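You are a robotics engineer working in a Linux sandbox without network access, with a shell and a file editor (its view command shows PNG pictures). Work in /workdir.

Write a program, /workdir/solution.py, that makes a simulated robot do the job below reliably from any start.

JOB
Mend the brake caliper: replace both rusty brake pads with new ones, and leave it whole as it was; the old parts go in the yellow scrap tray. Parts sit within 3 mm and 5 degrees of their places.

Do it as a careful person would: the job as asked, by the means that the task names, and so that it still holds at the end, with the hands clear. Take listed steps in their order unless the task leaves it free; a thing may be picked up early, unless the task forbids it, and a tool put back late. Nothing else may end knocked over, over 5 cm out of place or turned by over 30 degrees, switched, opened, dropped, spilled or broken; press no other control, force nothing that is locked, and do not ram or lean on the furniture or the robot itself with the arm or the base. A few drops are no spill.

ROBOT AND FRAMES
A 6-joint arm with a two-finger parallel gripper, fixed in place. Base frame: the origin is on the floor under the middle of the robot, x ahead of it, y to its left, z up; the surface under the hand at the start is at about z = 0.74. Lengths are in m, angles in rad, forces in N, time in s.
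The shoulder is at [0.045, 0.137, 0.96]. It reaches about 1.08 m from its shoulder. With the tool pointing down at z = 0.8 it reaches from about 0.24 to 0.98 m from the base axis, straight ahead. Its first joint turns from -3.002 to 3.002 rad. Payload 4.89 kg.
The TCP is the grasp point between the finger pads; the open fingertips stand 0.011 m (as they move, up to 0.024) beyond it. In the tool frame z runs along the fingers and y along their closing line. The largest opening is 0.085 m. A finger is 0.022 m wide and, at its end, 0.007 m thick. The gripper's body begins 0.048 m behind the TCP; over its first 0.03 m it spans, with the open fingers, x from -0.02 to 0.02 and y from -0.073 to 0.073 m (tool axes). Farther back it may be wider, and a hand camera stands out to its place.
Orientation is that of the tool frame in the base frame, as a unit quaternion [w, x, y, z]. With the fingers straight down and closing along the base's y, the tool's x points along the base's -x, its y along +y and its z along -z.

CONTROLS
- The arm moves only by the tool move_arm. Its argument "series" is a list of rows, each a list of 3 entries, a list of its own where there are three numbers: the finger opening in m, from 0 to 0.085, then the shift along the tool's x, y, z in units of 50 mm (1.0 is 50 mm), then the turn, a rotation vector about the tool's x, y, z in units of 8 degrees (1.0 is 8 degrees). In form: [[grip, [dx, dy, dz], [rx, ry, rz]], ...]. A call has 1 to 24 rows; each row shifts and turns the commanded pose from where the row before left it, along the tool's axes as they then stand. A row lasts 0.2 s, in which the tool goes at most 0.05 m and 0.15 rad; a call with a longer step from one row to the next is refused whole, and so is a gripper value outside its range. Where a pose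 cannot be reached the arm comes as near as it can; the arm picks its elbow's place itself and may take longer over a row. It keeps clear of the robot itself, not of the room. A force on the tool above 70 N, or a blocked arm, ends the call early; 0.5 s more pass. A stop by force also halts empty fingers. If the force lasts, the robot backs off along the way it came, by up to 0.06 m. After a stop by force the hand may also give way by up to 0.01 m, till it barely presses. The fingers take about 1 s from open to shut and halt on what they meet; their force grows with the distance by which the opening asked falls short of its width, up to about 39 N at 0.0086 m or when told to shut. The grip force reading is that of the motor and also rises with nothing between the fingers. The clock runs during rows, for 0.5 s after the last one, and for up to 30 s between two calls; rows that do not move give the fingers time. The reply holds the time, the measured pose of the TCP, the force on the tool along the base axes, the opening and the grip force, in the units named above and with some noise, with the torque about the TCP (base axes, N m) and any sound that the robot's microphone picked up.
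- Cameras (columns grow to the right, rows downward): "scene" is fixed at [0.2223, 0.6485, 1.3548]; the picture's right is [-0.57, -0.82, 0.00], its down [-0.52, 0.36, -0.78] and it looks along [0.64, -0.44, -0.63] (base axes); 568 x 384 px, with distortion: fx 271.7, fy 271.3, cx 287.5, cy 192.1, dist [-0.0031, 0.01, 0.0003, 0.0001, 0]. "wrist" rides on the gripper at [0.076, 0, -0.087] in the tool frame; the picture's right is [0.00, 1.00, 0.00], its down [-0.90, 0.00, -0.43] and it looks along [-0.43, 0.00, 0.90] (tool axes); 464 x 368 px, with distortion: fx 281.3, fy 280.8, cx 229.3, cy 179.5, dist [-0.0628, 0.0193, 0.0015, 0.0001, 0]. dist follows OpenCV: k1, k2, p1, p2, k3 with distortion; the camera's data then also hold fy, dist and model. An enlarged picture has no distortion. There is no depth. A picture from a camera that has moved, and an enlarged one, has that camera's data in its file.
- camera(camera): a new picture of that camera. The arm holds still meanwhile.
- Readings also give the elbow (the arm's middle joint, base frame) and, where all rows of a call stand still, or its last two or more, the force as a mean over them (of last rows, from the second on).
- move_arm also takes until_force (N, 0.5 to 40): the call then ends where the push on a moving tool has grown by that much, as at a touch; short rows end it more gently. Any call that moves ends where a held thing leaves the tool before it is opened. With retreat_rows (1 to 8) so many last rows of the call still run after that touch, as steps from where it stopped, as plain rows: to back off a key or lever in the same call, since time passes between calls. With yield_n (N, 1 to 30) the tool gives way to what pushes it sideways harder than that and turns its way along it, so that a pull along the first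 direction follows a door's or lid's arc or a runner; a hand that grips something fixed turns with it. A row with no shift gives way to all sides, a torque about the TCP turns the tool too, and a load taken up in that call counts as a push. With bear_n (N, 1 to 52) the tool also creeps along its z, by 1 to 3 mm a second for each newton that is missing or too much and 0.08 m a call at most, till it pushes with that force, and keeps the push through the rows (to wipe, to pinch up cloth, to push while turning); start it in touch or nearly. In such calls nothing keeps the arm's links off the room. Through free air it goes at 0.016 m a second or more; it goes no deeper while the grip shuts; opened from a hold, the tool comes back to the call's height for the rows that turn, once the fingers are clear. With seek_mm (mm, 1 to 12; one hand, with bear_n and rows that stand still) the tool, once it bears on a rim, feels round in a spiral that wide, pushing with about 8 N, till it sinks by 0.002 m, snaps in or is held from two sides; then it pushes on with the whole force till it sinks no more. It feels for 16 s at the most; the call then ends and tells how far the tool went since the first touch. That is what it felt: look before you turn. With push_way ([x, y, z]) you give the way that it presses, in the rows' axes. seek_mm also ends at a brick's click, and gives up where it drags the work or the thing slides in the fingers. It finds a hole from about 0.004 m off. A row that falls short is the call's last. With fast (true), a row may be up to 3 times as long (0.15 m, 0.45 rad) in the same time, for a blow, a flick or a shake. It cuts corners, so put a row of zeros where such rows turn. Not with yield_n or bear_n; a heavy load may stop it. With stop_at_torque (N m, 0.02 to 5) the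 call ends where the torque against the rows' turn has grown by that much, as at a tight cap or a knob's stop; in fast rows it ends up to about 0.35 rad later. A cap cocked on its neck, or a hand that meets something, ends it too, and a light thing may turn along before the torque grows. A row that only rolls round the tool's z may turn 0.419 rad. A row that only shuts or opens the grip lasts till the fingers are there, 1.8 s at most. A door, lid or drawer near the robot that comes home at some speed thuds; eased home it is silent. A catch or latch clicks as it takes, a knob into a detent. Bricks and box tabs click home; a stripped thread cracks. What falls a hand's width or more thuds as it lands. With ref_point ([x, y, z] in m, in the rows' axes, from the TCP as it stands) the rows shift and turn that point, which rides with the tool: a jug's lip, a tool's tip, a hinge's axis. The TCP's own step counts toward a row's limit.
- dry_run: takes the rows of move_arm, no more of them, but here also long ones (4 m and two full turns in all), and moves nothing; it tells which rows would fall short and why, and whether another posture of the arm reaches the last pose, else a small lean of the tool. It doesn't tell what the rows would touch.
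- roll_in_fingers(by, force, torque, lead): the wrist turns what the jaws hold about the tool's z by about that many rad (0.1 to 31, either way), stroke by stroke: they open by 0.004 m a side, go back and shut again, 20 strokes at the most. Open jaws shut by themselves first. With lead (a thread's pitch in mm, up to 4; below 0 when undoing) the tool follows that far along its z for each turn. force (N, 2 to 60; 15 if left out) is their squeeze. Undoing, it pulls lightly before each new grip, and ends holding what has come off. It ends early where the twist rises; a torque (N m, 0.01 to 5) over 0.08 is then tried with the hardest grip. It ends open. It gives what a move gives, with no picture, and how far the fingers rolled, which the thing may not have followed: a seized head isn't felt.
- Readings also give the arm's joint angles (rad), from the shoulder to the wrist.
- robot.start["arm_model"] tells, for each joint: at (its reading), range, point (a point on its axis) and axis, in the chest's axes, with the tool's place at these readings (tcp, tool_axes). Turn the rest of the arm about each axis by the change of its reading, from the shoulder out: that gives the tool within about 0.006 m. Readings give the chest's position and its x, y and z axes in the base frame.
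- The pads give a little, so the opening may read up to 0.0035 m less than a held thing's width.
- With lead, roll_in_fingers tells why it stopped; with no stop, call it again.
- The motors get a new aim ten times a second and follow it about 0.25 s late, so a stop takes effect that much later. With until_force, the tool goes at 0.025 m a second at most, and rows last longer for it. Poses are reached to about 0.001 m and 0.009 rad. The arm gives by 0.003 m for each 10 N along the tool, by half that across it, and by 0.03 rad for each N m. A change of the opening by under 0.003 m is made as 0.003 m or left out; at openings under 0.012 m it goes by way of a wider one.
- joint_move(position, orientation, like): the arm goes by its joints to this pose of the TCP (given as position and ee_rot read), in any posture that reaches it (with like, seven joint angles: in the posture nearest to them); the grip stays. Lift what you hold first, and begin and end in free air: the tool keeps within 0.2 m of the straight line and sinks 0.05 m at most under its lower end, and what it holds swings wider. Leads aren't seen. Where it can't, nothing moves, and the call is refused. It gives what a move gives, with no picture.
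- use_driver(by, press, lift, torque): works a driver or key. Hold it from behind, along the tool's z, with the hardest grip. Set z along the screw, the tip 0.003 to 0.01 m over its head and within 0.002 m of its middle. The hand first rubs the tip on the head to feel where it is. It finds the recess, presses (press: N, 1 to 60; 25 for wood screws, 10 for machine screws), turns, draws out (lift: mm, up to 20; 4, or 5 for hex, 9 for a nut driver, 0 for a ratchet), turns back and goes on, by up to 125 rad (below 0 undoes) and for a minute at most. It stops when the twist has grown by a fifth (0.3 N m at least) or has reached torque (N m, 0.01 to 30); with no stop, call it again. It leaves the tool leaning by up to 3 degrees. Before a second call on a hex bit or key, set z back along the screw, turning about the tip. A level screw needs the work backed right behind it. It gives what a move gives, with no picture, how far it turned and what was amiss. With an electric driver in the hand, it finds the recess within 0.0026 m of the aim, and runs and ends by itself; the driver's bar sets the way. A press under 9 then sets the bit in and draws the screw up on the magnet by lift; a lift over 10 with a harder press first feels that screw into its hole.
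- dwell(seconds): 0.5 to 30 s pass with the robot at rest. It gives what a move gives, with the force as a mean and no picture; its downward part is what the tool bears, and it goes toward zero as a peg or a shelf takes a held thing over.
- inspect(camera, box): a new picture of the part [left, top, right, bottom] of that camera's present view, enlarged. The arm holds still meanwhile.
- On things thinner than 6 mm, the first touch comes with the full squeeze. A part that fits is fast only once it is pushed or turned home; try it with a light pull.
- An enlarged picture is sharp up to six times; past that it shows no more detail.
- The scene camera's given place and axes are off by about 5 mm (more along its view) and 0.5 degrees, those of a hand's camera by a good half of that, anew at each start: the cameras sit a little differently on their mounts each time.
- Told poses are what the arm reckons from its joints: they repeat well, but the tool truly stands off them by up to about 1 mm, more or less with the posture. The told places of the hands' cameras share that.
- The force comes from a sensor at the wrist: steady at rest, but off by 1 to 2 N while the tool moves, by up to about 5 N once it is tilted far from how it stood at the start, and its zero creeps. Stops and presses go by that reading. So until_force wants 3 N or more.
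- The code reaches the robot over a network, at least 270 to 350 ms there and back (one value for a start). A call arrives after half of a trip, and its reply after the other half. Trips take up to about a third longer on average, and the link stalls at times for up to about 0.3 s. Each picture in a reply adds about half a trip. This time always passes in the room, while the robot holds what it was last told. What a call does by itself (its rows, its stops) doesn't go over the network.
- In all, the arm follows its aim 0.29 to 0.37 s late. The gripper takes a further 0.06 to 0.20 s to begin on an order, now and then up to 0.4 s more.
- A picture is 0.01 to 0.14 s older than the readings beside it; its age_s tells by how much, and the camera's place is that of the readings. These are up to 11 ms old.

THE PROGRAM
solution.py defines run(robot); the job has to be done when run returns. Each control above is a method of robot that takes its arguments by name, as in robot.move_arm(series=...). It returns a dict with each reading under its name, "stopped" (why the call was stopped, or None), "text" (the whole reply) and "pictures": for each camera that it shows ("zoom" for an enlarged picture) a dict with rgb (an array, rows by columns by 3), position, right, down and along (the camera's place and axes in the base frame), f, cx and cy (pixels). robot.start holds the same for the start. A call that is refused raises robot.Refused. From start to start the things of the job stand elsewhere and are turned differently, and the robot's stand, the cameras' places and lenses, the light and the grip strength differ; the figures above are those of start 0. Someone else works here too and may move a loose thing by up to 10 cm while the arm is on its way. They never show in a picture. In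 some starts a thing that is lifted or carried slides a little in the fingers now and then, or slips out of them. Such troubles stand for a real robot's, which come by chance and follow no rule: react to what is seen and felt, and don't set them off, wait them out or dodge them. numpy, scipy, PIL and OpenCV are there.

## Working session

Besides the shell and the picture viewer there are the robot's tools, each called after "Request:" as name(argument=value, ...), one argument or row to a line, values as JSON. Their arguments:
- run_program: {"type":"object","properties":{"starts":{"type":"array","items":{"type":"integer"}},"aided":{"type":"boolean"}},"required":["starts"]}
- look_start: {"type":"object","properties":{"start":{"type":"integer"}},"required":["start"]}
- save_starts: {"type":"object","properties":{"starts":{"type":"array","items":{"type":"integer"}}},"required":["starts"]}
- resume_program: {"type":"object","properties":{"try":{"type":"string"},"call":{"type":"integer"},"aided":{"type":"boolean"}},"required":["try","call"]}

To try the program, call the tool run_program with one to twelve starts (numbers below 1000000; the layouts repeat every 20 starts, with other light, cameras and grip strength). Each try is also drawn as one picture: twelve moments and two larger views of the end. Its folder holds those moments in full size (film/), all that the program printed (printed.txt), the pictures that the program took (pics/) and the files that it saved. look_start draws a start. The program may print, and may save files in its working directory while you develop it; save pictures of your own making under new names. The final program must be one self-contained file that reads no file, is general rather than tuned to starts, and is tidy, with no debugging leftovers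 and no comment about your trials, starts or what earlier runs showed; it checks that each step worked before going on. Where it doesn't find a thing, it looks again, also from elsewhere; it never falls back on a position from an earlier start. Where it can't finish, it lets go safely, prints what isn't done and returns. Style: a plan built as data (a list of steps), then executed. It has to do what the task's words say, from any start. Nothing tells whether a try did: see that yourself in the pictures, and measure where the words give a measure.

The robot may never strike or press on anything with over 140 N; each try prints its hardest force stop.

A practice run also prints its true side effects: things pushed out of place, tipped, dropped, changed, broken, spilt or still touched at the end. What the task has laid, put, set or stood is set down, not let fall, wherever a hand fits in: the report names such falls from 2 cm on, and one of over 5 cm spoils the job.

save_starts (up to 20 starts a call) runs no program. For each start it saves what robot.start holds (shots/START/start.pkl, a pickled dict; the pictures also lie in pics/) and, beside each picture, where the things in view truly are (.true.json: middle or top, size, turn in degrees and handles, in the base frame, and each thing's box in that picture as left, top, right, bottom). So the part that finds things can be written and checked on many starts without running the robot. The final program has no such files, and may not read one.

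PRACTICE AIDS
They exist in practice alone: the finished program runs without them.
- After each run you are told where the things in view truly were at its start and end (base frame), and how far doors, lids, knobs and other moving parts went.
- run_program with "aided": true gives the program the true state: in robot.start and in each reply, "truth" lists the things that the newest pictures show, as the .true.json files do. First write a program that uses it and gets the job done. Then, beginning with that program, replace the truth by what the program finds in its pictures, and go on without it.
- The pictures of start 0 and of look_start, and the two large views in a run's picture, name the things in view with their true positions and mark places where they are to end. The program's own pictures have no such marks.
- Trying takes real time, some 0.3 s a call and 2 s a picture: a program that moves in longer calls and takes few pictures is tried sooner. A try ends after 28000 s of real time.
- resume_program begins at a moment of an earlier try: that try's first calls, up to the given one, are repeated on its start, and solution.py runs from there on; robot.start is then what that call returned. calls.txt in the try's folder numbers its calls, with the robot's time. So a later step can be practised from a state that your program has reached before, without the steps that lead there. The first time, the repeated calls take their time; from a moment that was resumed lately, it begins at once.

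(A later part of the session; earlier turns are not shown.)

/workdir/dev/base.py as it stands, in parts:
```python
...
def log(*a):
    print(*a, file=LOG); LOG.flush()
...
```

Request:
run_program(
  starts=[0,1,4,5,6,10,11,12,13,16,18,19],
  aided=true,
)

```text
start 0: the program ran to its end; ended at 52 s after 35 calls; force stops 0; side effects: none; picture: runs/006_start0/film.png
truly, at the start (base frame, m): new brake pad middle [0.503, -0.372, 0.769], turned 151.0 degrees; new brake pad middle [0.524, -0.156, 0.769], turned -60.0 degrees; anti-rattle plate middle [0.68, -0.07, 0.837], turned -90.0 degrees; retaining pin middle [0.676, -0.046, 0.827], turned -90.0 degrees; retaining pin middle [0.676, -0.094, 0.827], turned -90.0 degrees; rusty brake pad middle [0.657, -0.07, 0.806], turned -90.0 degrees; rusty brake pad middle [0.703, -0.07, 0.806], turned 90.0 degrees; yellow scrap tray top [0.685, 0.18, 0.744], turned -90.0 degrees; yellow scrap tray middle [0.685, 0.18, 0.755], turned -90.0 degrees
truly, at the end (base frame, m): new brake pad middle [0.503, -0.372, 0.769], turned 151.0 degrees; new brake pad middle [0.524, -0.156, 0.769], turned -60.0 degrees; anti-rattle plate middle [0.68, -0.07, 0.837], turned -90.0 degrees; retaining pin middle [0.676, -0.046, 0.827], turned -90.0 degrees; retaining pin middle [0.676, -0.094, 0.827], turned -90.0 degrees; rusty brake pad middle [0.657, -0.07, 0.806], turned -90.0 degrees; rusty brake pad middle [0.703, -0.07, 0.806], turned 90.0 degrees; yellow scrap tray top [0.685, 0.18, 0.744], turned -90.0 degrees; pad stand middle [0.65, -0.31, 0.752], turned -90.0 degrees

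start 1: the program ran to its end; ended at 55 s after 35 calls; force stops 0; side effects: none; picture: runs/006_start1/film.png
truly, at the start (base frame, m): new brake pad middle [0.745, 0.327, 0.769], turned 176.0 degrees; new brake pad middle [0.72, 0.499, 0.769], turned 19.0 degrees; anti-rattle plate middle [0.53, 0.502, 0.837], turned -45.0 degrees; retaining pin middle [0.51, 0.516, 0.827], turned -45.0 degrees; retaining pin middle [0.544, 0.482, 0.827], turned -45.0 degrees; rusty brake pad middle [0.514, 0.486, 0.806], turned -45.0 degrees; rusty brake pad middle [0.547, 0.518, 0.806], turned 135.0 degrees; yellow scrap tray top [0.357, 0.682, 0.744], turned -45.0 degrees; pad stand middle [0.679, 0.311, 0.752], turned -45.0 degrees
truly, at the end (base frame, m): new brake pad middle [0.745, 0.327, 0.769], turned 176.0 degrees; new brake pad middle [0.72, 0.499, 0.769], turned 19.0 degrees; anti-rattle plate middle [0.53, 0.502, 0.837], turned -45.0 degrees; retaining pin middle [0.51, 0.516, 0.827], turned -45.0 degrees; retaining pin middle [0.544, 0.482, 0.827], turned -45.0 degrees; rusty brake pad middle [0.514, 0.486, 0.806], turned -45.0 degrees; rusty brake pad middle [0.547, 0.518, 0.806], turned 135.0 degrees; yellow scrap tray top [0.357, 0.682, 0.744], turned -45.0 degrees; pad stand middle [0.679, 0.311, 0.752], turned -45.0 degrees; brake pad leaflet middle [0.663, 0.801, 0.873], turned -47.0 degrees

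start 4: the program ran to its end; ended at 58 s after 35 calls; force stops 0; side effects: none; picture: runs/006_start4/film.png
truly, at the start (base frame, m): new brake pad middle [0.41, -0.671, 0.769], turned -11.0 degrees; new brake pad middle [0.593, -0.676, 0.769], turned 126.0 degrees; anti-rattle plate middle [0.714, -0.389, 0.837], turned -135.0 degrees; retaining pin middle [0.728, -0.369, 0.827], turned -135.0 degrees; retaining pin middle [0.694, -0.403, 0.827], turned -135.0 degrees; rusty brake pad middle [0.698, -0.372, 0.806], turned -135.0 degrees; rusty brake pad middle [0.731, -0.405, 0.806], turned 45.0 degrees; yellow scrap tray top [0.895, -0.215, 0.744], turned -135.0 degrees
truly, at the end (base frame, m): new brake pad middle [0.41, -0.671, 0.769], turned -11.0 degrees; new brake pad middle [0.593, -0.676, 0.769], turned 126.0 degrees; anti-rattle plate middle [0.714, -0.389, 0.837], turned -135.0 degrees; retaining pin middle [0.728, -0.369, 0.827], turned -135.0 degrees; retaining pin middle [0.694, -0.403, 0.827], turned -135.0 degrees; rusty brake pad middle [0.698, -0.372, 0.806], turned -135.0 degrees; rusty brake pad middle [0.731, -0.405, 0.806], turned 45.0 degrees; yellow scrap tray top [0.895, -0.215, 0.744], turned -135.0 degrees; pad stand middle [0.523, -0.537, 0.752], turned -135.0 degrees

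start 5: the program ran to its end; ended at 56 s after 35 calls; force stops 0; side effects: none; picture: runs/006_start5/film.png
truly, at the start (base frame, m): new brake pad middle [0.772, 0.048, 0.769], turned -86.0 degrees; new brake pad middle [0.72, 0.472, 0.748], turned -68.0 degrees; anti-rattle plate middle [0.601, 0.431, 0.837], turned -45.0 degrees; retaining pin middle [0.581, 0.445, 0.827], turned -45.0 degrees; retaining pin middle [0.615, 0.411, 0.827], turned -45.0 degrees; rusty brake pad middle [0.585, 0.415, 0.806], turned -45.0 degrees; rusty brake pad middle [0.618, 0.448, 0.806], turned 135.0 degrees; yellow scrap tray top [0.428, 0.612, 0.744], turned -45.0 degrees; yellow scrap tray middle [0.428, 0.612, 0.755], turned -45.0 degrees
truly, at the end (base frame, m): new brake pad middle [0.772, 0.048, 0.769], turned -86.0 degrees; new brake pad middle [0.72, 0.472, 0.748], turned -68.0 degrees; anti-rattle plate middle [0.601, 0.431, 0.837], turned -45.0 degrees; retaining pin middle [0.581, 0.445, 0.827], turned -45.0 degrees; retaining pin middle [0.615, 0.411, 0.827], turned -45.0 degrees; rusty brake pad middle [0.585, 0.415, 0.806], turned -45.0 degrees; rusty brake pad middle [0.618, 0.448, 0.806], turned 135.0 degrees; yellow scrap tray top [0.428, 0.612, 0.744], turned -45.0 degrees; pad stand middle [0.75, 0.24, 0.752], turned -45.0 degrees; brake pad leaflet middle [0.773, 0.695, 0.873], turned -44.0 degrees; yellow scrap tray middle [0.428, 0.612, 0.755], turned -45.0 degrees

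start 6: the program ran to its end; ended at 55 s after 35 calls; force stops 0; side effects: none; picture: runs/006_start6/film.png
truly, at the start (base frame, m): new brake pad middle [0.381, 0.418, 0.748], turned -165.0 degrees; new brake pad middle [0.363, 0.326, 0.769], turned 103.0 degrees; anti-rattle plate middle [0.424, 0.537, 0.837], turned -45.0 degrees; retaining pin middle [0.404, 0.551, 0.827], turned -45.0 degrees; retaining pin middle [0.438, 0.517, 0.827], turned -45.0 degrees; rusty brake pad middle [0.408, 0.521, 0.806], turned -45.0 degrees; rusty brake pad middle [0.441, 0.554, 0.806], turned 135.0 degrees; yellow scrap tray top [0.251, 0.718, 0.744], turned -45.0 degrees; pad stand middle [0.573, 0.346, 0.752], turned -45.0 degrees
truly, at the end (base frame, m): new brake pad middle [0.381, 0.418, 0.748], turned -165.0 degrees; new brake pad middle [0.363, 0.326, 0.769], turned 103.0 degrees; anti-rattle plate middle [0.424, 0.537, 0.837], turned -45.0 degrees; retaining pin middle [0.404, 0.551, 0.827], turned -45.0 degrees; retaining pin middle [0.438, 0.517, 0.827], turned -45.0 degrees; rusty brake pad middle [0.408, 0.521, 0.806], turned -45.0 degrees; rusty brake pad middle [0.441, 0.554, 0.806], turned 135.0 degrees; yellow scrap tray top [0.251, 0.718, 0.744], turned -45.0 degrees; pad stand middle [0.573, 0.346, 0.752], turned -45.0 degrees

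start 10: the program ran to its end; ended at 53 s after 35 calls; force stops 0; side effects: none; picture: runs/006_start10/film.png
truly, at the start (base frame, m): new brake pad middle [0.777, 0.179, 0.769], turned -24.0 degrees; new brake pad middle [0.449, 0.205, 0.769], turned 107.0 degrees; anti-rattle plate middle [0.46, 0.431, 0.837], turned -45.0 degrees; retaining pin middle [0.44, 0.445, 0.827], turned -45.0 degrees; retaining pin middle [0.474, 0.411, 0.827], turned -45.0 degrees; rusty brake pad middle [0.443, 0.415, 0.806], turned -45.0 degrees; rusty brake pad middle [0.476, 0.448, 0.806], turned 135.0 degrees; yellow scrap tray top [0.286, 0.612, 0.744], turned -45.0 degrees; pad stand middle [0.608, 0.24, 0.752], turned -45.0 degrees; brake pad leaflet middle [0.67, 0.496, 0.873], turned -40.0 degrees
truly, at the end (base frame, m): new brake pad middle [0.777, 0.179, 0.769], turned -24.0 degrees; new brake pad middle [0.449, 0.205, 0.769], turned 107.0 degrees; anti-rattle plate middle [0.46, 0.431, 0.837], turned -45.0 degrees; retaining pin middle [0.44, 0.445, 0.827], turned -45.0 degrees; retaining pin middle [0.474, 0.411, 0.827], turned -45.0 degrees; rusty brake pad middle [0.443, 0.415, 0.806], turned -45.0 degrees; rusty brake pad middle [0.476, 0.448, 0.806], turned 135.0 degrees; yellow scrap tray top [0.286, 0.612, 0.744], turned -45.0 degrees; pad stand middle [0.608, 0.24, 0.752], turned -45.0 degrees; brake pad leaflet middle [0.67, 0.496, 0.873], turned -40.0 degrees

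start 11: the program ran to its end; ended at 54 s after 35 calls; force stops 0; side effects: none; picture: runs/006_start11/film.png
truly, at the start (base frame, m): new brake pad middle [0.615, -0.375, 0.769], turned 37.0 degrees; new brake pad middle [0.439, -0.309, 0.769], turned -80.0 degrees; anti-rattle plate middle [0.58, -0.12, 0.837], turned -90.0 degrees; retaining pin middle [0.576, -0.096, 0.827], turned -90.0 degrees; retaining pin middle [0.576, -0.144, 0.827], turned -90.0 degrees; rusty brake pad middle [0.557, -0.12, 0.806], turned -90.0 degrees; rusty brake pad middle [0.603, -0.12, 0.806], turned 90.0 degrees; yellow scrap tray top [0.585, 0.13, 0.744], turned -90.0 degrees; pad stand middle [0.55, -0.36, 0.752], turned -90.0 degrees; brake pad leaflet middle [0.82, -0.238, 0.873], turned -106.0 degrees
truly, at the end (base frame, m): new brake pad middle [0.615, -0.375, 0.769], turned 37.0 degrees; new brake pad middle [0.439, -0.309, 0.769], turned -80.0 degrees; anti-rattle plate middle [0.58, -0.12, 0.837], turned -90.0 degrees; retaining pin middle [0.576, -0.096, 0.827], turned -90.0 degrees; retaining pin middle [0.576, -0.144, 0.827], turned -90.0 degrees; rusty brake pad middle [0.557, -0.12, 0.806], turned -90.0 degrees; rusty brake pad middle [0.603, -0.12, 0.806], turned 90.0 degrees; pad stand middle [0.55, -0.36, 0.752], turned -90.0 degrees; brake pad leaflet middle [0.82, -0.238, 0.873], turned -106.0 degrees

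start 12: the program ran to its end; ended at 56 s after 35 calls; force stops 0; side effects: none; picture: runs/006_start12/film.png
truly, at the start (base frame, m): new brake pad middle [0.367, -0.417, 0.761], turned -45.0 degrees; new brake pad middle [0.36, -0.65, 0.769], turned 99.0 degrees; anti-rattle plate middle [0.502, -0.389, 0.837], turned -135.0 degrees; retaining pin middle [0.516, -0.369, 0.827], turned -135.0 degrees; retaining pin middle [0.482, -0.403, 0.827], turned -135.0 degrees; rusty brake pad middle [0.486, -0.372, 0.806], turned -135.0 degrees; rusty brake pad middle [0.518, -0.405, 0.806], turned 45.0 degrees; yellow scrap tray top [0.682, -0.216, 0.744], turned -135.0 degrees; pad stand middle [0.311, -0.538, 0.752], turned -135.0 degrees
truly, at the end (base frame, m): new brake pad middle [0.367, -0.417, 0.761], turned -45.0 degrees; new brake pad middle [0.36, -0.65, 0.769], turned 99.0 degrees; anti-rattle plate middle [0.502, -0.389, 0.837], turned -135.0 degrees; retaining pin middle [0.516, -0.369, 0.827], turned -135.0 degrees; retaining pin middle [0.482, -0.403, 0.827], turned -135.0 degrees; rusty brake pad middle [0.486, -0.372, 0.806], turned -135.0 degrees; rusty brake pad middle [0.518, -0.405, 0.806], turned 45.0 degrees; yellow scrap tray top [0.682, -0.216, 0.744], turned -135.0 degrees; pad stand middle [0.311, -0.538, 0.752], turned -135.0 degrees; brake pad leaflet middle [0.744, -0.622, 0.873], turned -137.0 degrees

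start 13: the program ran to its end; ended at 59 s after 35 calls; force stops 0; side effects: none; picture: runs/006_start13/film.png
truly, at the start (base frame, m): new brake pad middle [0.718, 0.468, 0.769], turned 143.0 degrees; new brake pad middle [0.347, 0.522, 0.748], turned 99.0 degrees; anti-rattle plate middle [0.46, 0.573, 0.837], turned -45.0 degrees; retaining pin middle [0.44, 0.587, 0.827], turned -45.0 degrees; retaining pin middle [0.474, 0.553, 0.827], turned -45.0 degrees; rusty brake pad middle [0.443, 0.556, 0.806], turned -45.0 degrees; rusty brake pad middle [0.476, 0.589, 0.806], turned 135.0 degrees; yellow scrap tray top [0.287, 0.753, 0.744], turned -45.0 degrees
truly, at the end (base frame, m): new brake pad middle [0.718, 0.468, 0.769], turned 143.0 degrees; new brake pad middle [0.347, 0.522, 0.748], turned 99.0 degrees; anti-rattle plate middle [0.46, 0.573, 0.837], turned -45.0 degrees; retaining pin middle [0.44, 0.587, 0.827], turned -45.0 degrees; retaining pin middle [0.474, 0.553, 0.827], turned -45.0 degrees; rusty brake pad middle [0.443, 0.556, 0.806], turned -45.0 degrees; rusty brake pad middle [0.476, 0.589, 0.806], turned 135.0 degrees; yellow scrap tray top [0.287, 0.753, 0.744], turned -45.0 degrees; pad stand middle [0.608, 0.382, 0.752], turned -45.0 degrees; yellow scrap tray middle [0.287, 0.753, 0.755], turned -45.0 degrees; brake pad leaflet middle [0.628, 0.789, 0.873], turned -58.0 degrees

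start 16: the program ran to its end; ended at 58 s after 35 calls; force stops 0; side effects: none; picture: runs/006_start16/film.png
truly, at the start (base frame, m): new brake pad middle [0.502, -0.268, 0.761], turned -44.0 degrees; new brake pad middle [0.647, -0.416, 0.769], turned -147.0 degrees; anti-rattle plate middle [0.644, -0.247, 0.837], turned -135.0 degrees; retaining pin middle [0.657, -0.227, 0.827], turned -135.0 degrees; retaining pin middle [0.624, -0.261, 0.827], turned -135.0 degrees; rusty brake pad middle [0.627, -0.231, 0.806], turned -135.0 degrees; rusty brake pad middle [0.66, -0.264, 0.806], turned 45.0 degrees; yellow scrap tray top [0.824, -0.074, 0.744], turned -135.0 degrees; pad stand middle [0.453, -0.396, 0.752], turned -135.0 degrees
truly, at the end (base frame, m): new brake pad middle [0.502, -0.268, 0.761], turned -44.0 degrees; new brake pad middle [0.647, -0.416, 0.769], turned -147.0 degrees; anti-rattle plate middle [0.644, -0.247, 0.837], turned -135.0 degrees; retaining pin middle [0.657, -0.227, 0.827], turned -135.0 degrees; retaining pin middle [0.624, -0.261, 0.827], turned -135.0 degrees; rusty brake pad middle [0.627, -0.231, 0.806], turned -135.0 degrees; rusty brake pad middle [0.66, -0.264, 0.806], turned 45.0 degrees; yellow scrap tray top [0.824, -0.074, 0.744], turned -135.0 degrees; pad stand middle [0.453, -0.396, 0.752], turned -135.0 degrees; brake pad leaflet middle [0.957, -0.397, 0.873], turned -145.0 degrees; yellow scrap tray middle [0.824, -0.074, 0.755], turned -135.0 degrees

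start 18: the program ran to its end; ended at 55 s after 35 calls; force stops 0; side effects: none; picture: runs/006_start18/film.png
truly, at the start (base frame, m): new brake pad middle [0.582, -0.135, 0.769], turned 79.0 degrees; new brake pad middle [0.832, -0.218, 0.769], turned -172.0 degrees; anti-rattle plate middle [0.78, -0.07, 0.837], turned -90.0 degrees; retaining pin middle [0.776, -0.046, 0.827], turned -90.0 degrees; retaining pin middle [0.776, -0.094, 0.827], turned -90.0 degrees; rusty brake pad middle [0.757, -0.07, 0.806], turned -90.0 degrees; rusty brake pad middle [0.803, -0.07, 0.806], turned 90.0 degrees; yellow scrap tray top [0.785, 0.18, 0.744], turned -90.0 degrees; yellow scrap tray middle [0.785, 0.18, 0.755], turned -90.0 degrees
truly, at the end (base frame, m): new brake pad middle [0.582, -0.135, 0.769], turned 79.0 degrees; new brake pad middle [0.832, -0.218, 0.769], turned -172.0 degrees; anti-rattle plate middle [0.78, -0.07, 0.837], turned -90.0 degrees; retaining pin middle [0.776, -0.046, 0.827], turned -90.0 degrees; retaining pin middle [0.776, -0.094, 0.827], turned -90.0 degrees; rusty brake pad middle [0.757, -0.07, 0.806], turned -90.0 degrees; rusty brake pad middle [0.803, -0.07, 0.806], turned 90.0 degrees; yellow scrap tray top [0.785, 0.18, 0.744], turned -90.0 degrees; pad stand middle [0.75, -0.31, 0.752], turned -90.0 degrees; brake pad leaflet middle [1.106, -0.095, 0.873], turned -98.0 degrees

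start 19: the program ran to its end; ended at 57 s after 35 calls; force stops 0; side effects: none; picture: runs/006_start19/film.png
truly, at the start (base frame, m): new brake pad middle [0.521, 0.042, 0.769], turned 17.0 degrees; new brake pad middle [0.52, -0.326, 0.769], turned -101.0 degrees; anti-rattle plate middle [0.68, 0.03, 0.837], turned -90.0 degrees; retaining pin middle [0.676, 0.054, 0.827], turned -90.0 degrees; retaining pin middle [0.676, 0.006, 0.827], turned -90.0 degrees; rusty brake pad middle [0.657, 0.03, 0.806], turned -90.0 degrees; rusty brake pad middle [0.703, 0.03, 0.806], turned 90.0 degrees; yellow scrap tray top [0.685, 0.28, 0.744], turned -90.0 degrees; pad stand middle [0.65, -0.21, 0.752], turned -90.0 degrees
truly, at the end (base frame, m): new brake pad middle [0.521, 0.042, 0.769], turned 17.0 degrees; new brake pad middle [0.52, -0.326, 0.769], turned -101.0 degrees; anti-rattle plate middle [0.68, 0.03, 0.837], turned -90.0 degrees; retaining pin middle [0.676, 0.054, 0.827], turned -90.0 degrees; retaining pin middle [0.676, 0.006, 0.827], turned -90.0 degrees; rusty brake pad middle [0.657, 0.03, 0.806], turned -90.0 degrees; yellow scrap tray top [0.685, 0.28, 0.744], turned -90.0 degrees; pad stand middle [0.65, -0.21, 0.752], turned -90.0 degrees
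```

```bash
cd /workdir
python3 - <<'EOF'
import pickle,numpy as np
from PIL import Image
S=[0,1,4,5,6,10,11,12,13,16,18,19]
rows=[]
for s in S:
    d=pickle.load(open(f'runs/006_start{s}/data.pkl','rb'))
    if s in (4,5,10,12,16,19):
        rows.append(np.hstack([np.array(Image.fromarray(d[i]['pic']['rgb']).resize((325,260))) for i in (4,5,6,9,14,17)]))
    p=d[0]['pic']; print(s,p['f'],p['cx'],p['cy'],p.get('dist'), d[6]['pic']['f'],d[6]['pic']['rgb'].shape)
Image.fromarray(np.vstack(rows)).save('a.png')
EOF
for s in 0 1 4 5 6 10 11 12 13 16 18 19; do python3 - <<EOF
import re
for i,l in enumerate(open('/workdir/runs/006_start$s/log.txt')):
    m=re.search(r'err \[(.*?)\]',l)
    if m and max(abs(float(x)) for x in m.group(1).split())>2: print($s,i,l[:90])
EOF
done
```

```text
0 281.3 229.3 179.5 [-0.0628  0.0193  0.0015  0.0001  0.    ] 832.1 (374, 464, 3)
1 281.3 229.3 179.5 [-0.0628  0.0193  0.0015  0.0001  0.    ] 832.1 (374, 464, 3)
4 281.3 229.3 179.5 [-0.0628  0.0193  0.0015  0.0001  0.    ] 832.1 (374, 464, 3)
5 281.3 229.3 179.5 [-0.0628  0.0193  0.0015  0.0001  0.    ] 832.1 (374, 464, 3)
6 281.3 229.3 179.5 [-0.0628  0.0193  0.0015  0.0001  0.    ] 832.1 (374, 464, 3)
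10 281.3 229.3 179.5 [-0.0628  0.0193  0.0015  0.0001  0.    ] 832.1 (374, 464, 3)
11 281.3 229.3 179.5 [-0.0628  0.0193  0.0015  0.0001  0.    ] 832.1 (374, 464, 3)
12 281.3 229.3 179.5 [-0.0628  0.0193  0.0015  0.0001  0.    ] 832.1 (374, 464, 3)
13 281.3 229.3 179.5 [-0.0628  0.0193  0.0015  0.0001  0.    ] 832.1 (374, 464, 3)
16 281.3 229.3 179.5 [-0.0628  0.0193  0.0015  0.0001  0.    ] 832.1 (374, 464, 3)
18 281.3 229.3 179.5 [-0.0628  0.0193  0.0015  0.0001  0.    ] 832.1 (374, 464, 3)
19 281.3 229.3 179.5 [-0.0628  0.0193  0.0015  0.0001  0.    ] 832.1 (374, 464, 3)
4 12 look [ 0.7172 -0.3823  0.9125] err [-3.9 -0.4 -1. ] [-0.28 -1.11  2.54] F [-0.5, -0.5, -0.
4 13 look [ 0.4149 -0.6421  0.9293] err [  8.8 -15.3  -5.4] [-0.28 -0.99  2.54] F [-0.3, 0.1, -
16 4  [ 0.679  -0.0018  0.9003] err [-0.4 -2.3  0.3] [ 0.1   0.08 -0.17] F [-0.7, 1.7, 0.8] [-0
```

View /workdir/a.png

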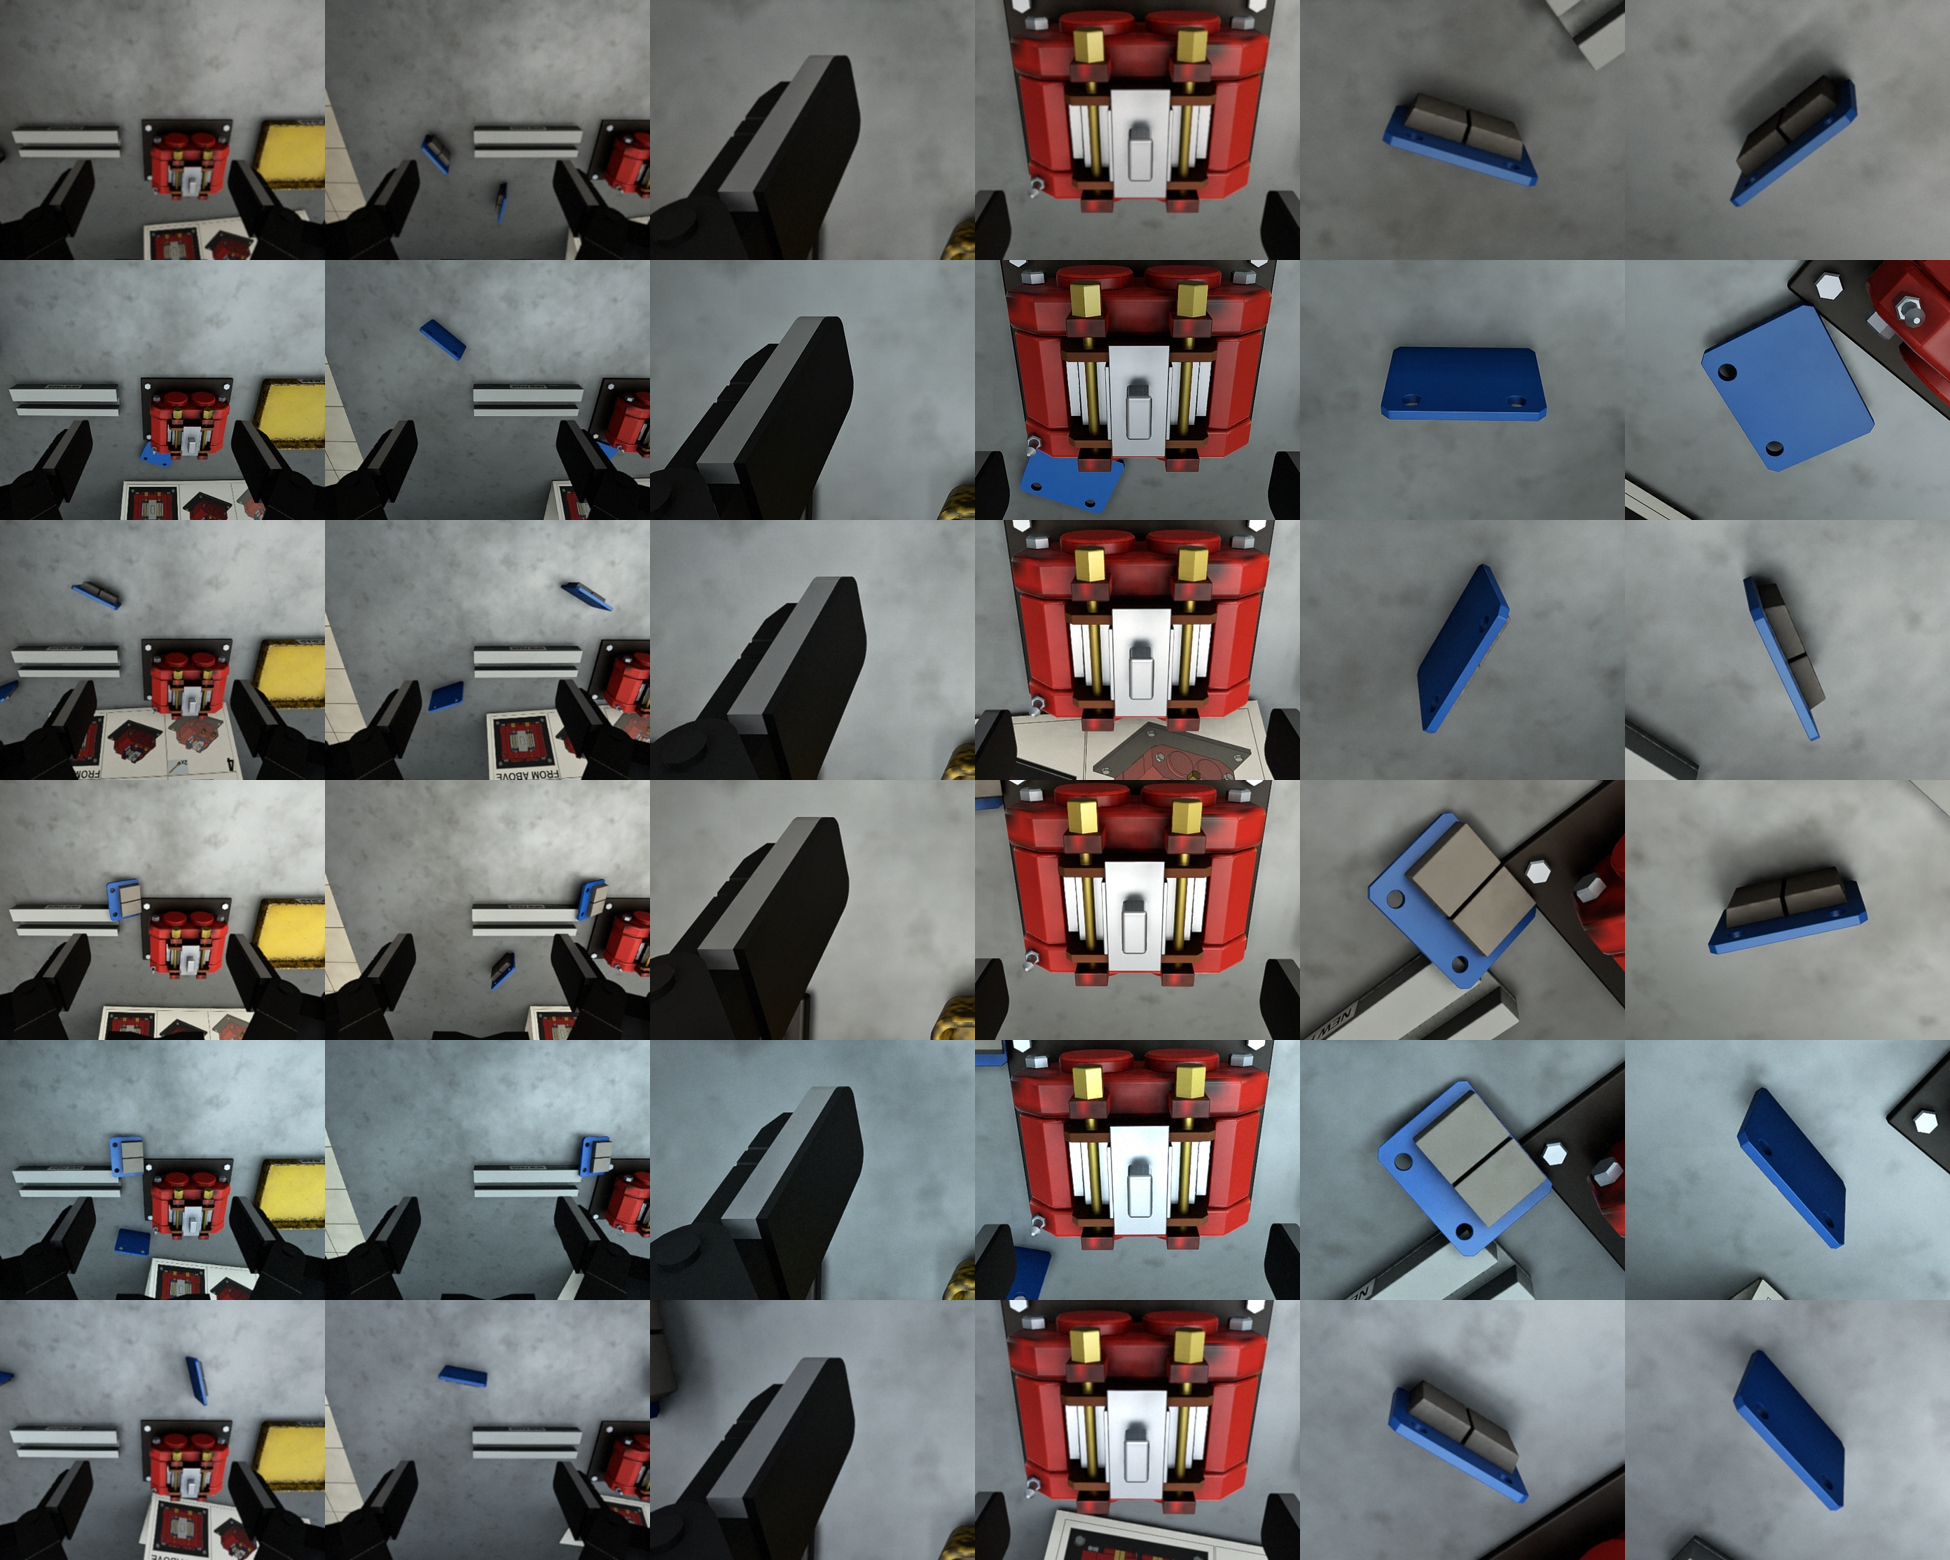

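```bash
cd /workdir; cat > dev/tri.py <<'EOF'
import json, numpy as np
np.set_printoptions(precision=1, suppress=True)
def ray(f, x, y):
    c=json.load(open(f+'.json')); d=np.array(c['along'])+np.array(c['right'])*(x-c['cx'])/c['f']+np.array(c['down'])*(y-c['cy'])/c['f']
    return np.array(c['position']), d/np.linalg.norm(d)
def tri(*rays, o=(0.68,-0.07,0.74)):
    A=sum(np.eye(3)-np.outer(d,d) for p,d in rays); b=sum((np.eye(3)-np.outer(d,d))@p for p,d in rays)
    return (np.linalg.solve(A,b)-o)*1000
def onz(r, z, o=(0.68,-0.07,0.74)):
    p,d=r; return (p+d*(z/1000+0.74-p[2])/d[2]-o)*1000
R='runs/002_start0/pics/'
A=lambda x,y: ray(R+'003_zoom',x/1.8,y/1.8); B=lambda x,y: ray(R+'007_zoom',(x-835)/1.8,y/1.8); C=lambda x,y: ray(R+'018_zoom',x/1.8,(y-673)/1.8)
for n,r in dict(cheektop=(A(188,128),B(993,207)),cheekch=(A(123,133),B(915,132)),bleed=(A(125,528),C(205,777)),guide=(A(248,254),C(523,877)),guidein=(A(276,254),C(523,899)),
  brtop=(A(190,222),C(570,815)),brbot=(A(132,222),C(570,700)),brin=(A(240,222),C(570,866)),lug=(A(262,128),B(1080,250)),plate=(A(355,185),B(1185,310)),head=(A(308,58),B(1122,176)),head2=(A(308,126),B(1126,243)),pist=(A(325,85),B(1142,110)),bolt=(A(185,105),B(980,70)),knob=(A(426,280),B(1257,432)),wing=(A(280,244),C(532,928)),wall=(A(345,238),C(532,1035))).items(): print(n,tri(*r))
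# pad
P=lambda x,y: ray(R+'028_zoom',x/1.4,y/1.4); Q=lambda x,y: ray(R+'032_zoom',(x-649)/1.4,y/1.4); S=lambda x,y: ray(R+'039_zoom',(x-649)/1.4,(y-523)/1.4)
for p in ((835,965),(891,977),(928,989),(961,994),(1187,576),(1142,557),(1088,540)): print('stand',onz(S(*p),24))
L=lambda x,y: ray(R+'010_zoom',x/1.2,y/1.2)
print('leaf', onz(L(74,112),2), onz(L(483,112),2))
Sc=lambda x,y: ray('shots/0/pics/000_scene',x,y)
print(tri(L(79,404),Sc(357,78)), tri(L(476,404),Sc(275,96)), onz(Sc(272,155),0), onz(Sc(296,175),0))
EOF
python3 dev/tri.py; python3 - <<'EOF'
import pickle,numpy as np
from PIL import Image
d=pickle.load(open(f'/workdir/runs/006_start12/data.pkl','rb'))
im=np.hstack([d[i]['pic']['rgb'] for i in (6,8)]).astype(float)/255
Image.fromarray((im**0.55*255).astype('uint8')).resize((1856,748),Image.LANCZOS).save('/workdir/a.png')
for i in (6,8): print({k:v for k,v in d[i]['pic'].items() if k!='rgb'}, d[i]['arm']['grip_width'],d[i]['arm']['position'],d[i]['arm']['ee_rot'])
# nominal camera mount
import sys; sys.path.insert(0,'/workdir/dev')
from scipy.spatial.transform import Rotation as Rot
for s in (0,1,4,5,19):
  d=pickle.load(open(f'/workdir/runs/006_start{s}/data.pkl','rb')); o=[]
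  for e in d:
    if e['tag']=='scene': continue
    q=e['arm']['ee_rot']; R=Rot.from_quat(q[1:]+q[:1]).as_matrix(); p=e['pic']
    o.append(np.r_[R.T@(p['position']-e['arm']['position'])*1000, R.T@p['along'], R.T@p['right']])
  print(np.round(np.median(o,0),4), np.round(np.std(o,0),3)[:4])
EOF
```

```text
cheektop [-45.  -49.6  84.2]
cheekch [-48.2 -69.6  61.4]
bleed [ 40.5 -64.2  80.6]
guide [-19.6 -38.7  73.4]
guidein [-19.9 -32.6  72.2]
brtop [-27.4 -52.1  71.9]
brbot [-28.1 -69.1  57.4]
brin [-27.9 -40.8  72.4]
lug [-42.8 -32.   95.1]
plate [-30.8 -13.   97.8]
head [-57.6 -23.   93.5]
head2 [-43.5 -23.1  93.9]
pist [-57.6 -21.5  69.7]
bolt [-57.  -57.   51.4]
knob [-11.1   0.9 110.5]
wing [-21.4 -30.7  79.7]
wall [-21.4 -15.4  95. ]
stand [ -58.1 -346.2   24. ]
stand [ -32.3 -345.3   24. ]
stand [ -14.  -347.4   24. ]
stand [   1.4 -345.5   24. ]
stand [   1.5 -133.9   24. ]
stand [ -14.4 -133.4   24. ]
stand [ -32.1 -134.3   24. ]
leaf [ 224.4 -213.3    2. ] [225.5 212.8   2. ]
[ 360.5 -201.5  267.6] [371.3 202.5 267.6] [415.8 198.6   0. ] [236.2 200.6   0. ]
{'position': array([ 0.5203, -0.1256,  1.0116]), 'right': array([ 0.7061,  0.7081, -0.    ]), 'down': array([ 0.7061, -0.7041, -0.0748]), 'along': array([-0.053 ,  0.0528, -0.9972]), 'f': 832.1, 'cx': 580.4, 'cy': -58.9, 'age_s': 0.036} 0.0852 [0.5369, -0.1416, 0.8996] [-0.238, 0.369, 0.893, 0.097]
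{'position': array([ 0.5202, -0.1257,  1.0116]), 'right': array([7.062e-01, 7.080e-01, 2.000e-04]), 'down': array([ 0.7061, -0.7041, -0.0747]), 'along': array([-0.0527,  0.0529, -0.9972]), 'f': 857.2, 'cx': 223.4, 'cy': -16.0, 'age_s': 0.034} 0.0208 [0.5367, -0.1415, 0.8996] [-0.238, 0.369, 0.893, 0.098]
[ 7.55977e+01 -2.82100e-01 -8.58165e+01 -4.29700e-01 -2.00000e-04
  9.02900e-01 -1.50000e-03  1.00000e+00  6.00000e-04] [0.205 0.402 0.123 0.001]
[ 7.58146e+01 -1.63300e-01 -8.48851e+01 -4.30500e-01  1.70000e-03
  9.02600e-01 -6.00000e-04  1.00000e+00 -2.00000e-03] [0.211 0.381 0.274 0.001]
[ 7.55683e+01 -2.83500e-01 -8.58416e+01 -4.30300e-01  4.00000e-04
  9.02600e-01  1.90000e-03  1.00000e+00  1.00000e-04] [0.202 0.379 0.238 0.001]
[ 7.57436e+01 -8.16000e-02 -8.57550e+01 -4.30200e-01 -1.00000e-03
  9.02700e-01 -3.00000e-04  1.00000e+00  6.00000e-04] [0.238 0.407 0.181 0.001]
[ 7.57462e+01 -1.64300e-01 -8.58485e+01 -4.31500e-01 -1.50000e-03
  9.02200e-01 -1.20000e-03  1.00000e+00  1.20000e-03] [0.25  0.347 0.214 0.002]
```

View /workdir/a.png

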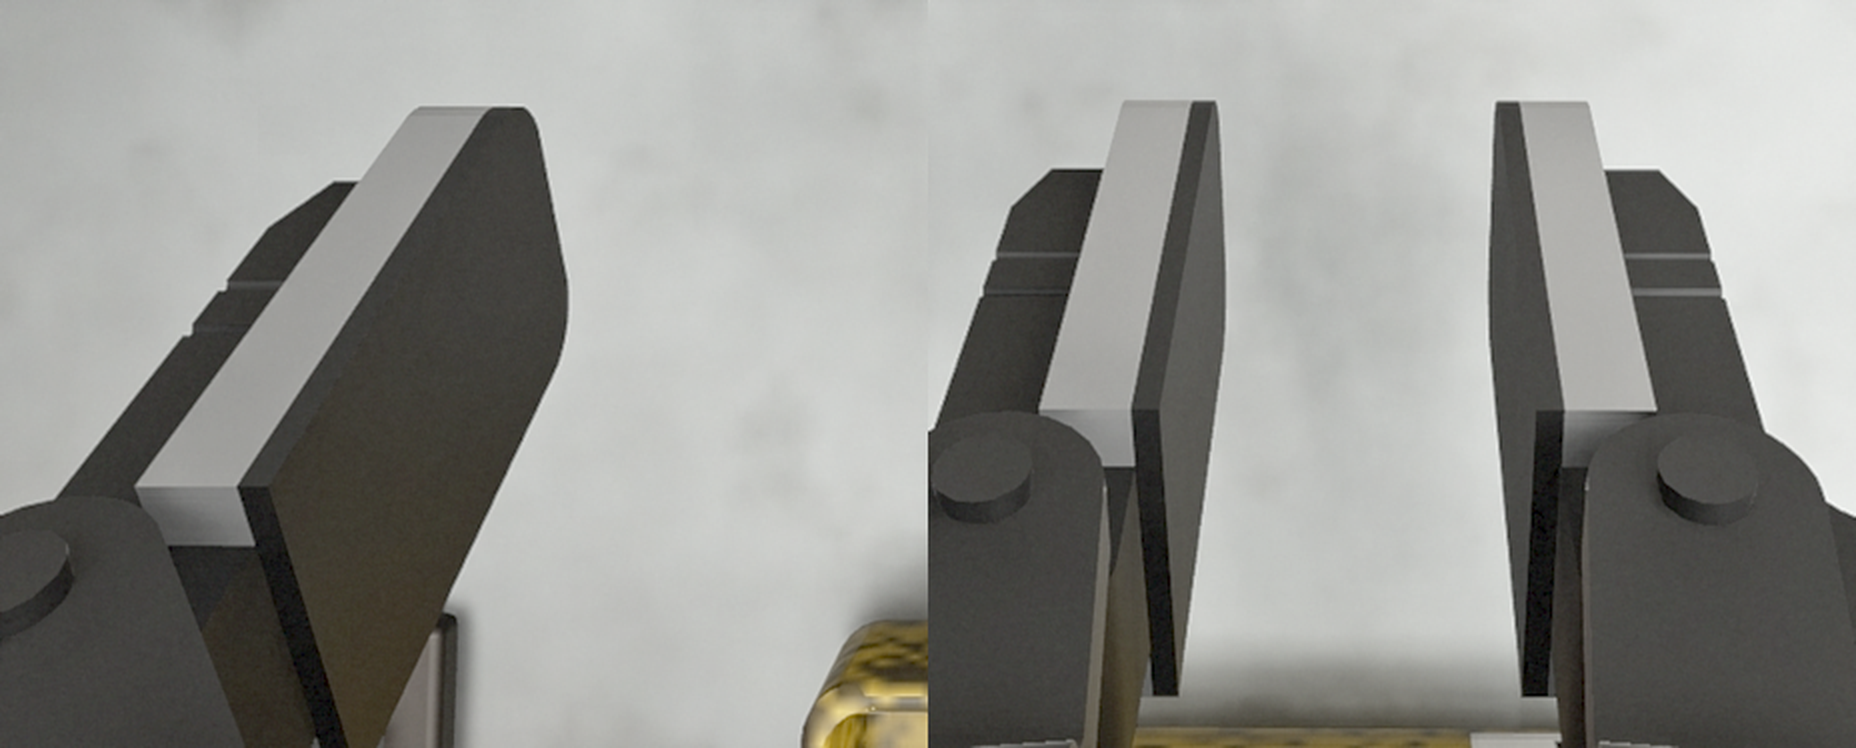

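```bash
cd /workdir; python3 - <<'EOF'
import pickle,numpy as np
from scipy.spatial.transform import Rotation as Rot
np.set_printoptions(precision=2,suppress=True,linewidth=200)
M=np.array([[0,1,0],[-.9026,0,-.4305],[-.4305,0,.9026]]).T
def f(arm,p):
    q=arm['ee_rot']; R=Rot.from_quat(q[1:]+q[:1]).as_matrix()
    C=np.c_[p['right'],p['down'],p['along']]
    return R.T@(p['position']-arm['position'])*1000, Rot.from_matrix(R.T@C@M.T).as_rotvec()*57.3
d=pickle.load(open(f'/workdir/runs/006_start1/data.pkl','rb'))
for e in d:
    if e['tag']=='scene': continue
    print(e['tag'],*f(e['arm'],e['pic']))
for s in range(10):
    d=pickle.load(open(f'shots/{s}/start.pkl','rb')); print(s,*f(d,d['pictures']['wrist']))
EOF
```

```text
first [ 76.24  -0.53 -84.6 ] [-0.2  -0.02  0.17]
firstzoom [ 76.45  -0.61 -84.7 ] [-0.21 -0.05  0.22]
survey [ 75.79  -0.7  -85.2 ] [-0.12  0.01  0.03]
survey [ 75.88  -0.   -84.86] [-0.06 -0.09  0.05]
survey [ 75.74  -0.   -84.66] [-0.07 -0.08  0.02]
fing [ 75.79  -0.54 -85.05] [-0.12  0.05 -0.  ]
fing [ 75.79  -0.54 -85.05] [-0.12  0.05 -0.  ]
fing [ 75.82  -0.05 -84.68] [-0.12  0.04 -0.01]
cal [ 75.85  -0.35 -84.82] [-0.12  0.01  0.06]
cal [ 76.06  -0.02 -85.04] [ 0.02 -0.05  0.18]
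cal [ 75.79  -0.01 -84.89] [ 0.02 -0.11  0.17]
cal [ 76.02  -0.39 -85.83] [-0.11 -0.   -0.01]
cal [ 75.58  -0.16 -84.84] [ 0.02  0.09 -0.08]
pad [ 75.92   0.71 -84.99] [-0.15  0.11 -0.02]
pad [ 75.56  -0.07 -84.99] [-0.08 -0.06  0.18]
pad [ 75.81  -0.92 -84.82] [-0.24  0.07 -0.12]
pad [ 75.8    0.17 -84.9 ] [-0.06 -0.04  0.07]
0 [ 75.83  -0.07 -85.95] [0.06 0.08 0.1 ]
1 [ 75.7  -0.3 -85. ] [-0.06  0.06  0.09]
2 [ 75.73  -0.6  -85.65] [ 0.06 -0.08 -0.02]
3 [ 75.6   0.  -85.8] [-0.06 -0.03  0.  ]
4 [ 75.8   -0.15 -85.7 ] [ 0.04 -0.06 -0.03]
5 [ 75.6   -0.15 -85.8 ] [ 0.07  0.02 -0.05]
6 [ 75.8  -0.2 -85.9] [-0.06  0.01 -0.  ]
7 [ 75.53  -0.05 -85.85] [0.16 0.11 0.07]
8 [ 75.7   0.2 -86.1] [ 0.06 -0.03  0.07]
9 [ 75.57  -0.4  -85.95] [-0.03  0.08  0.01]
```

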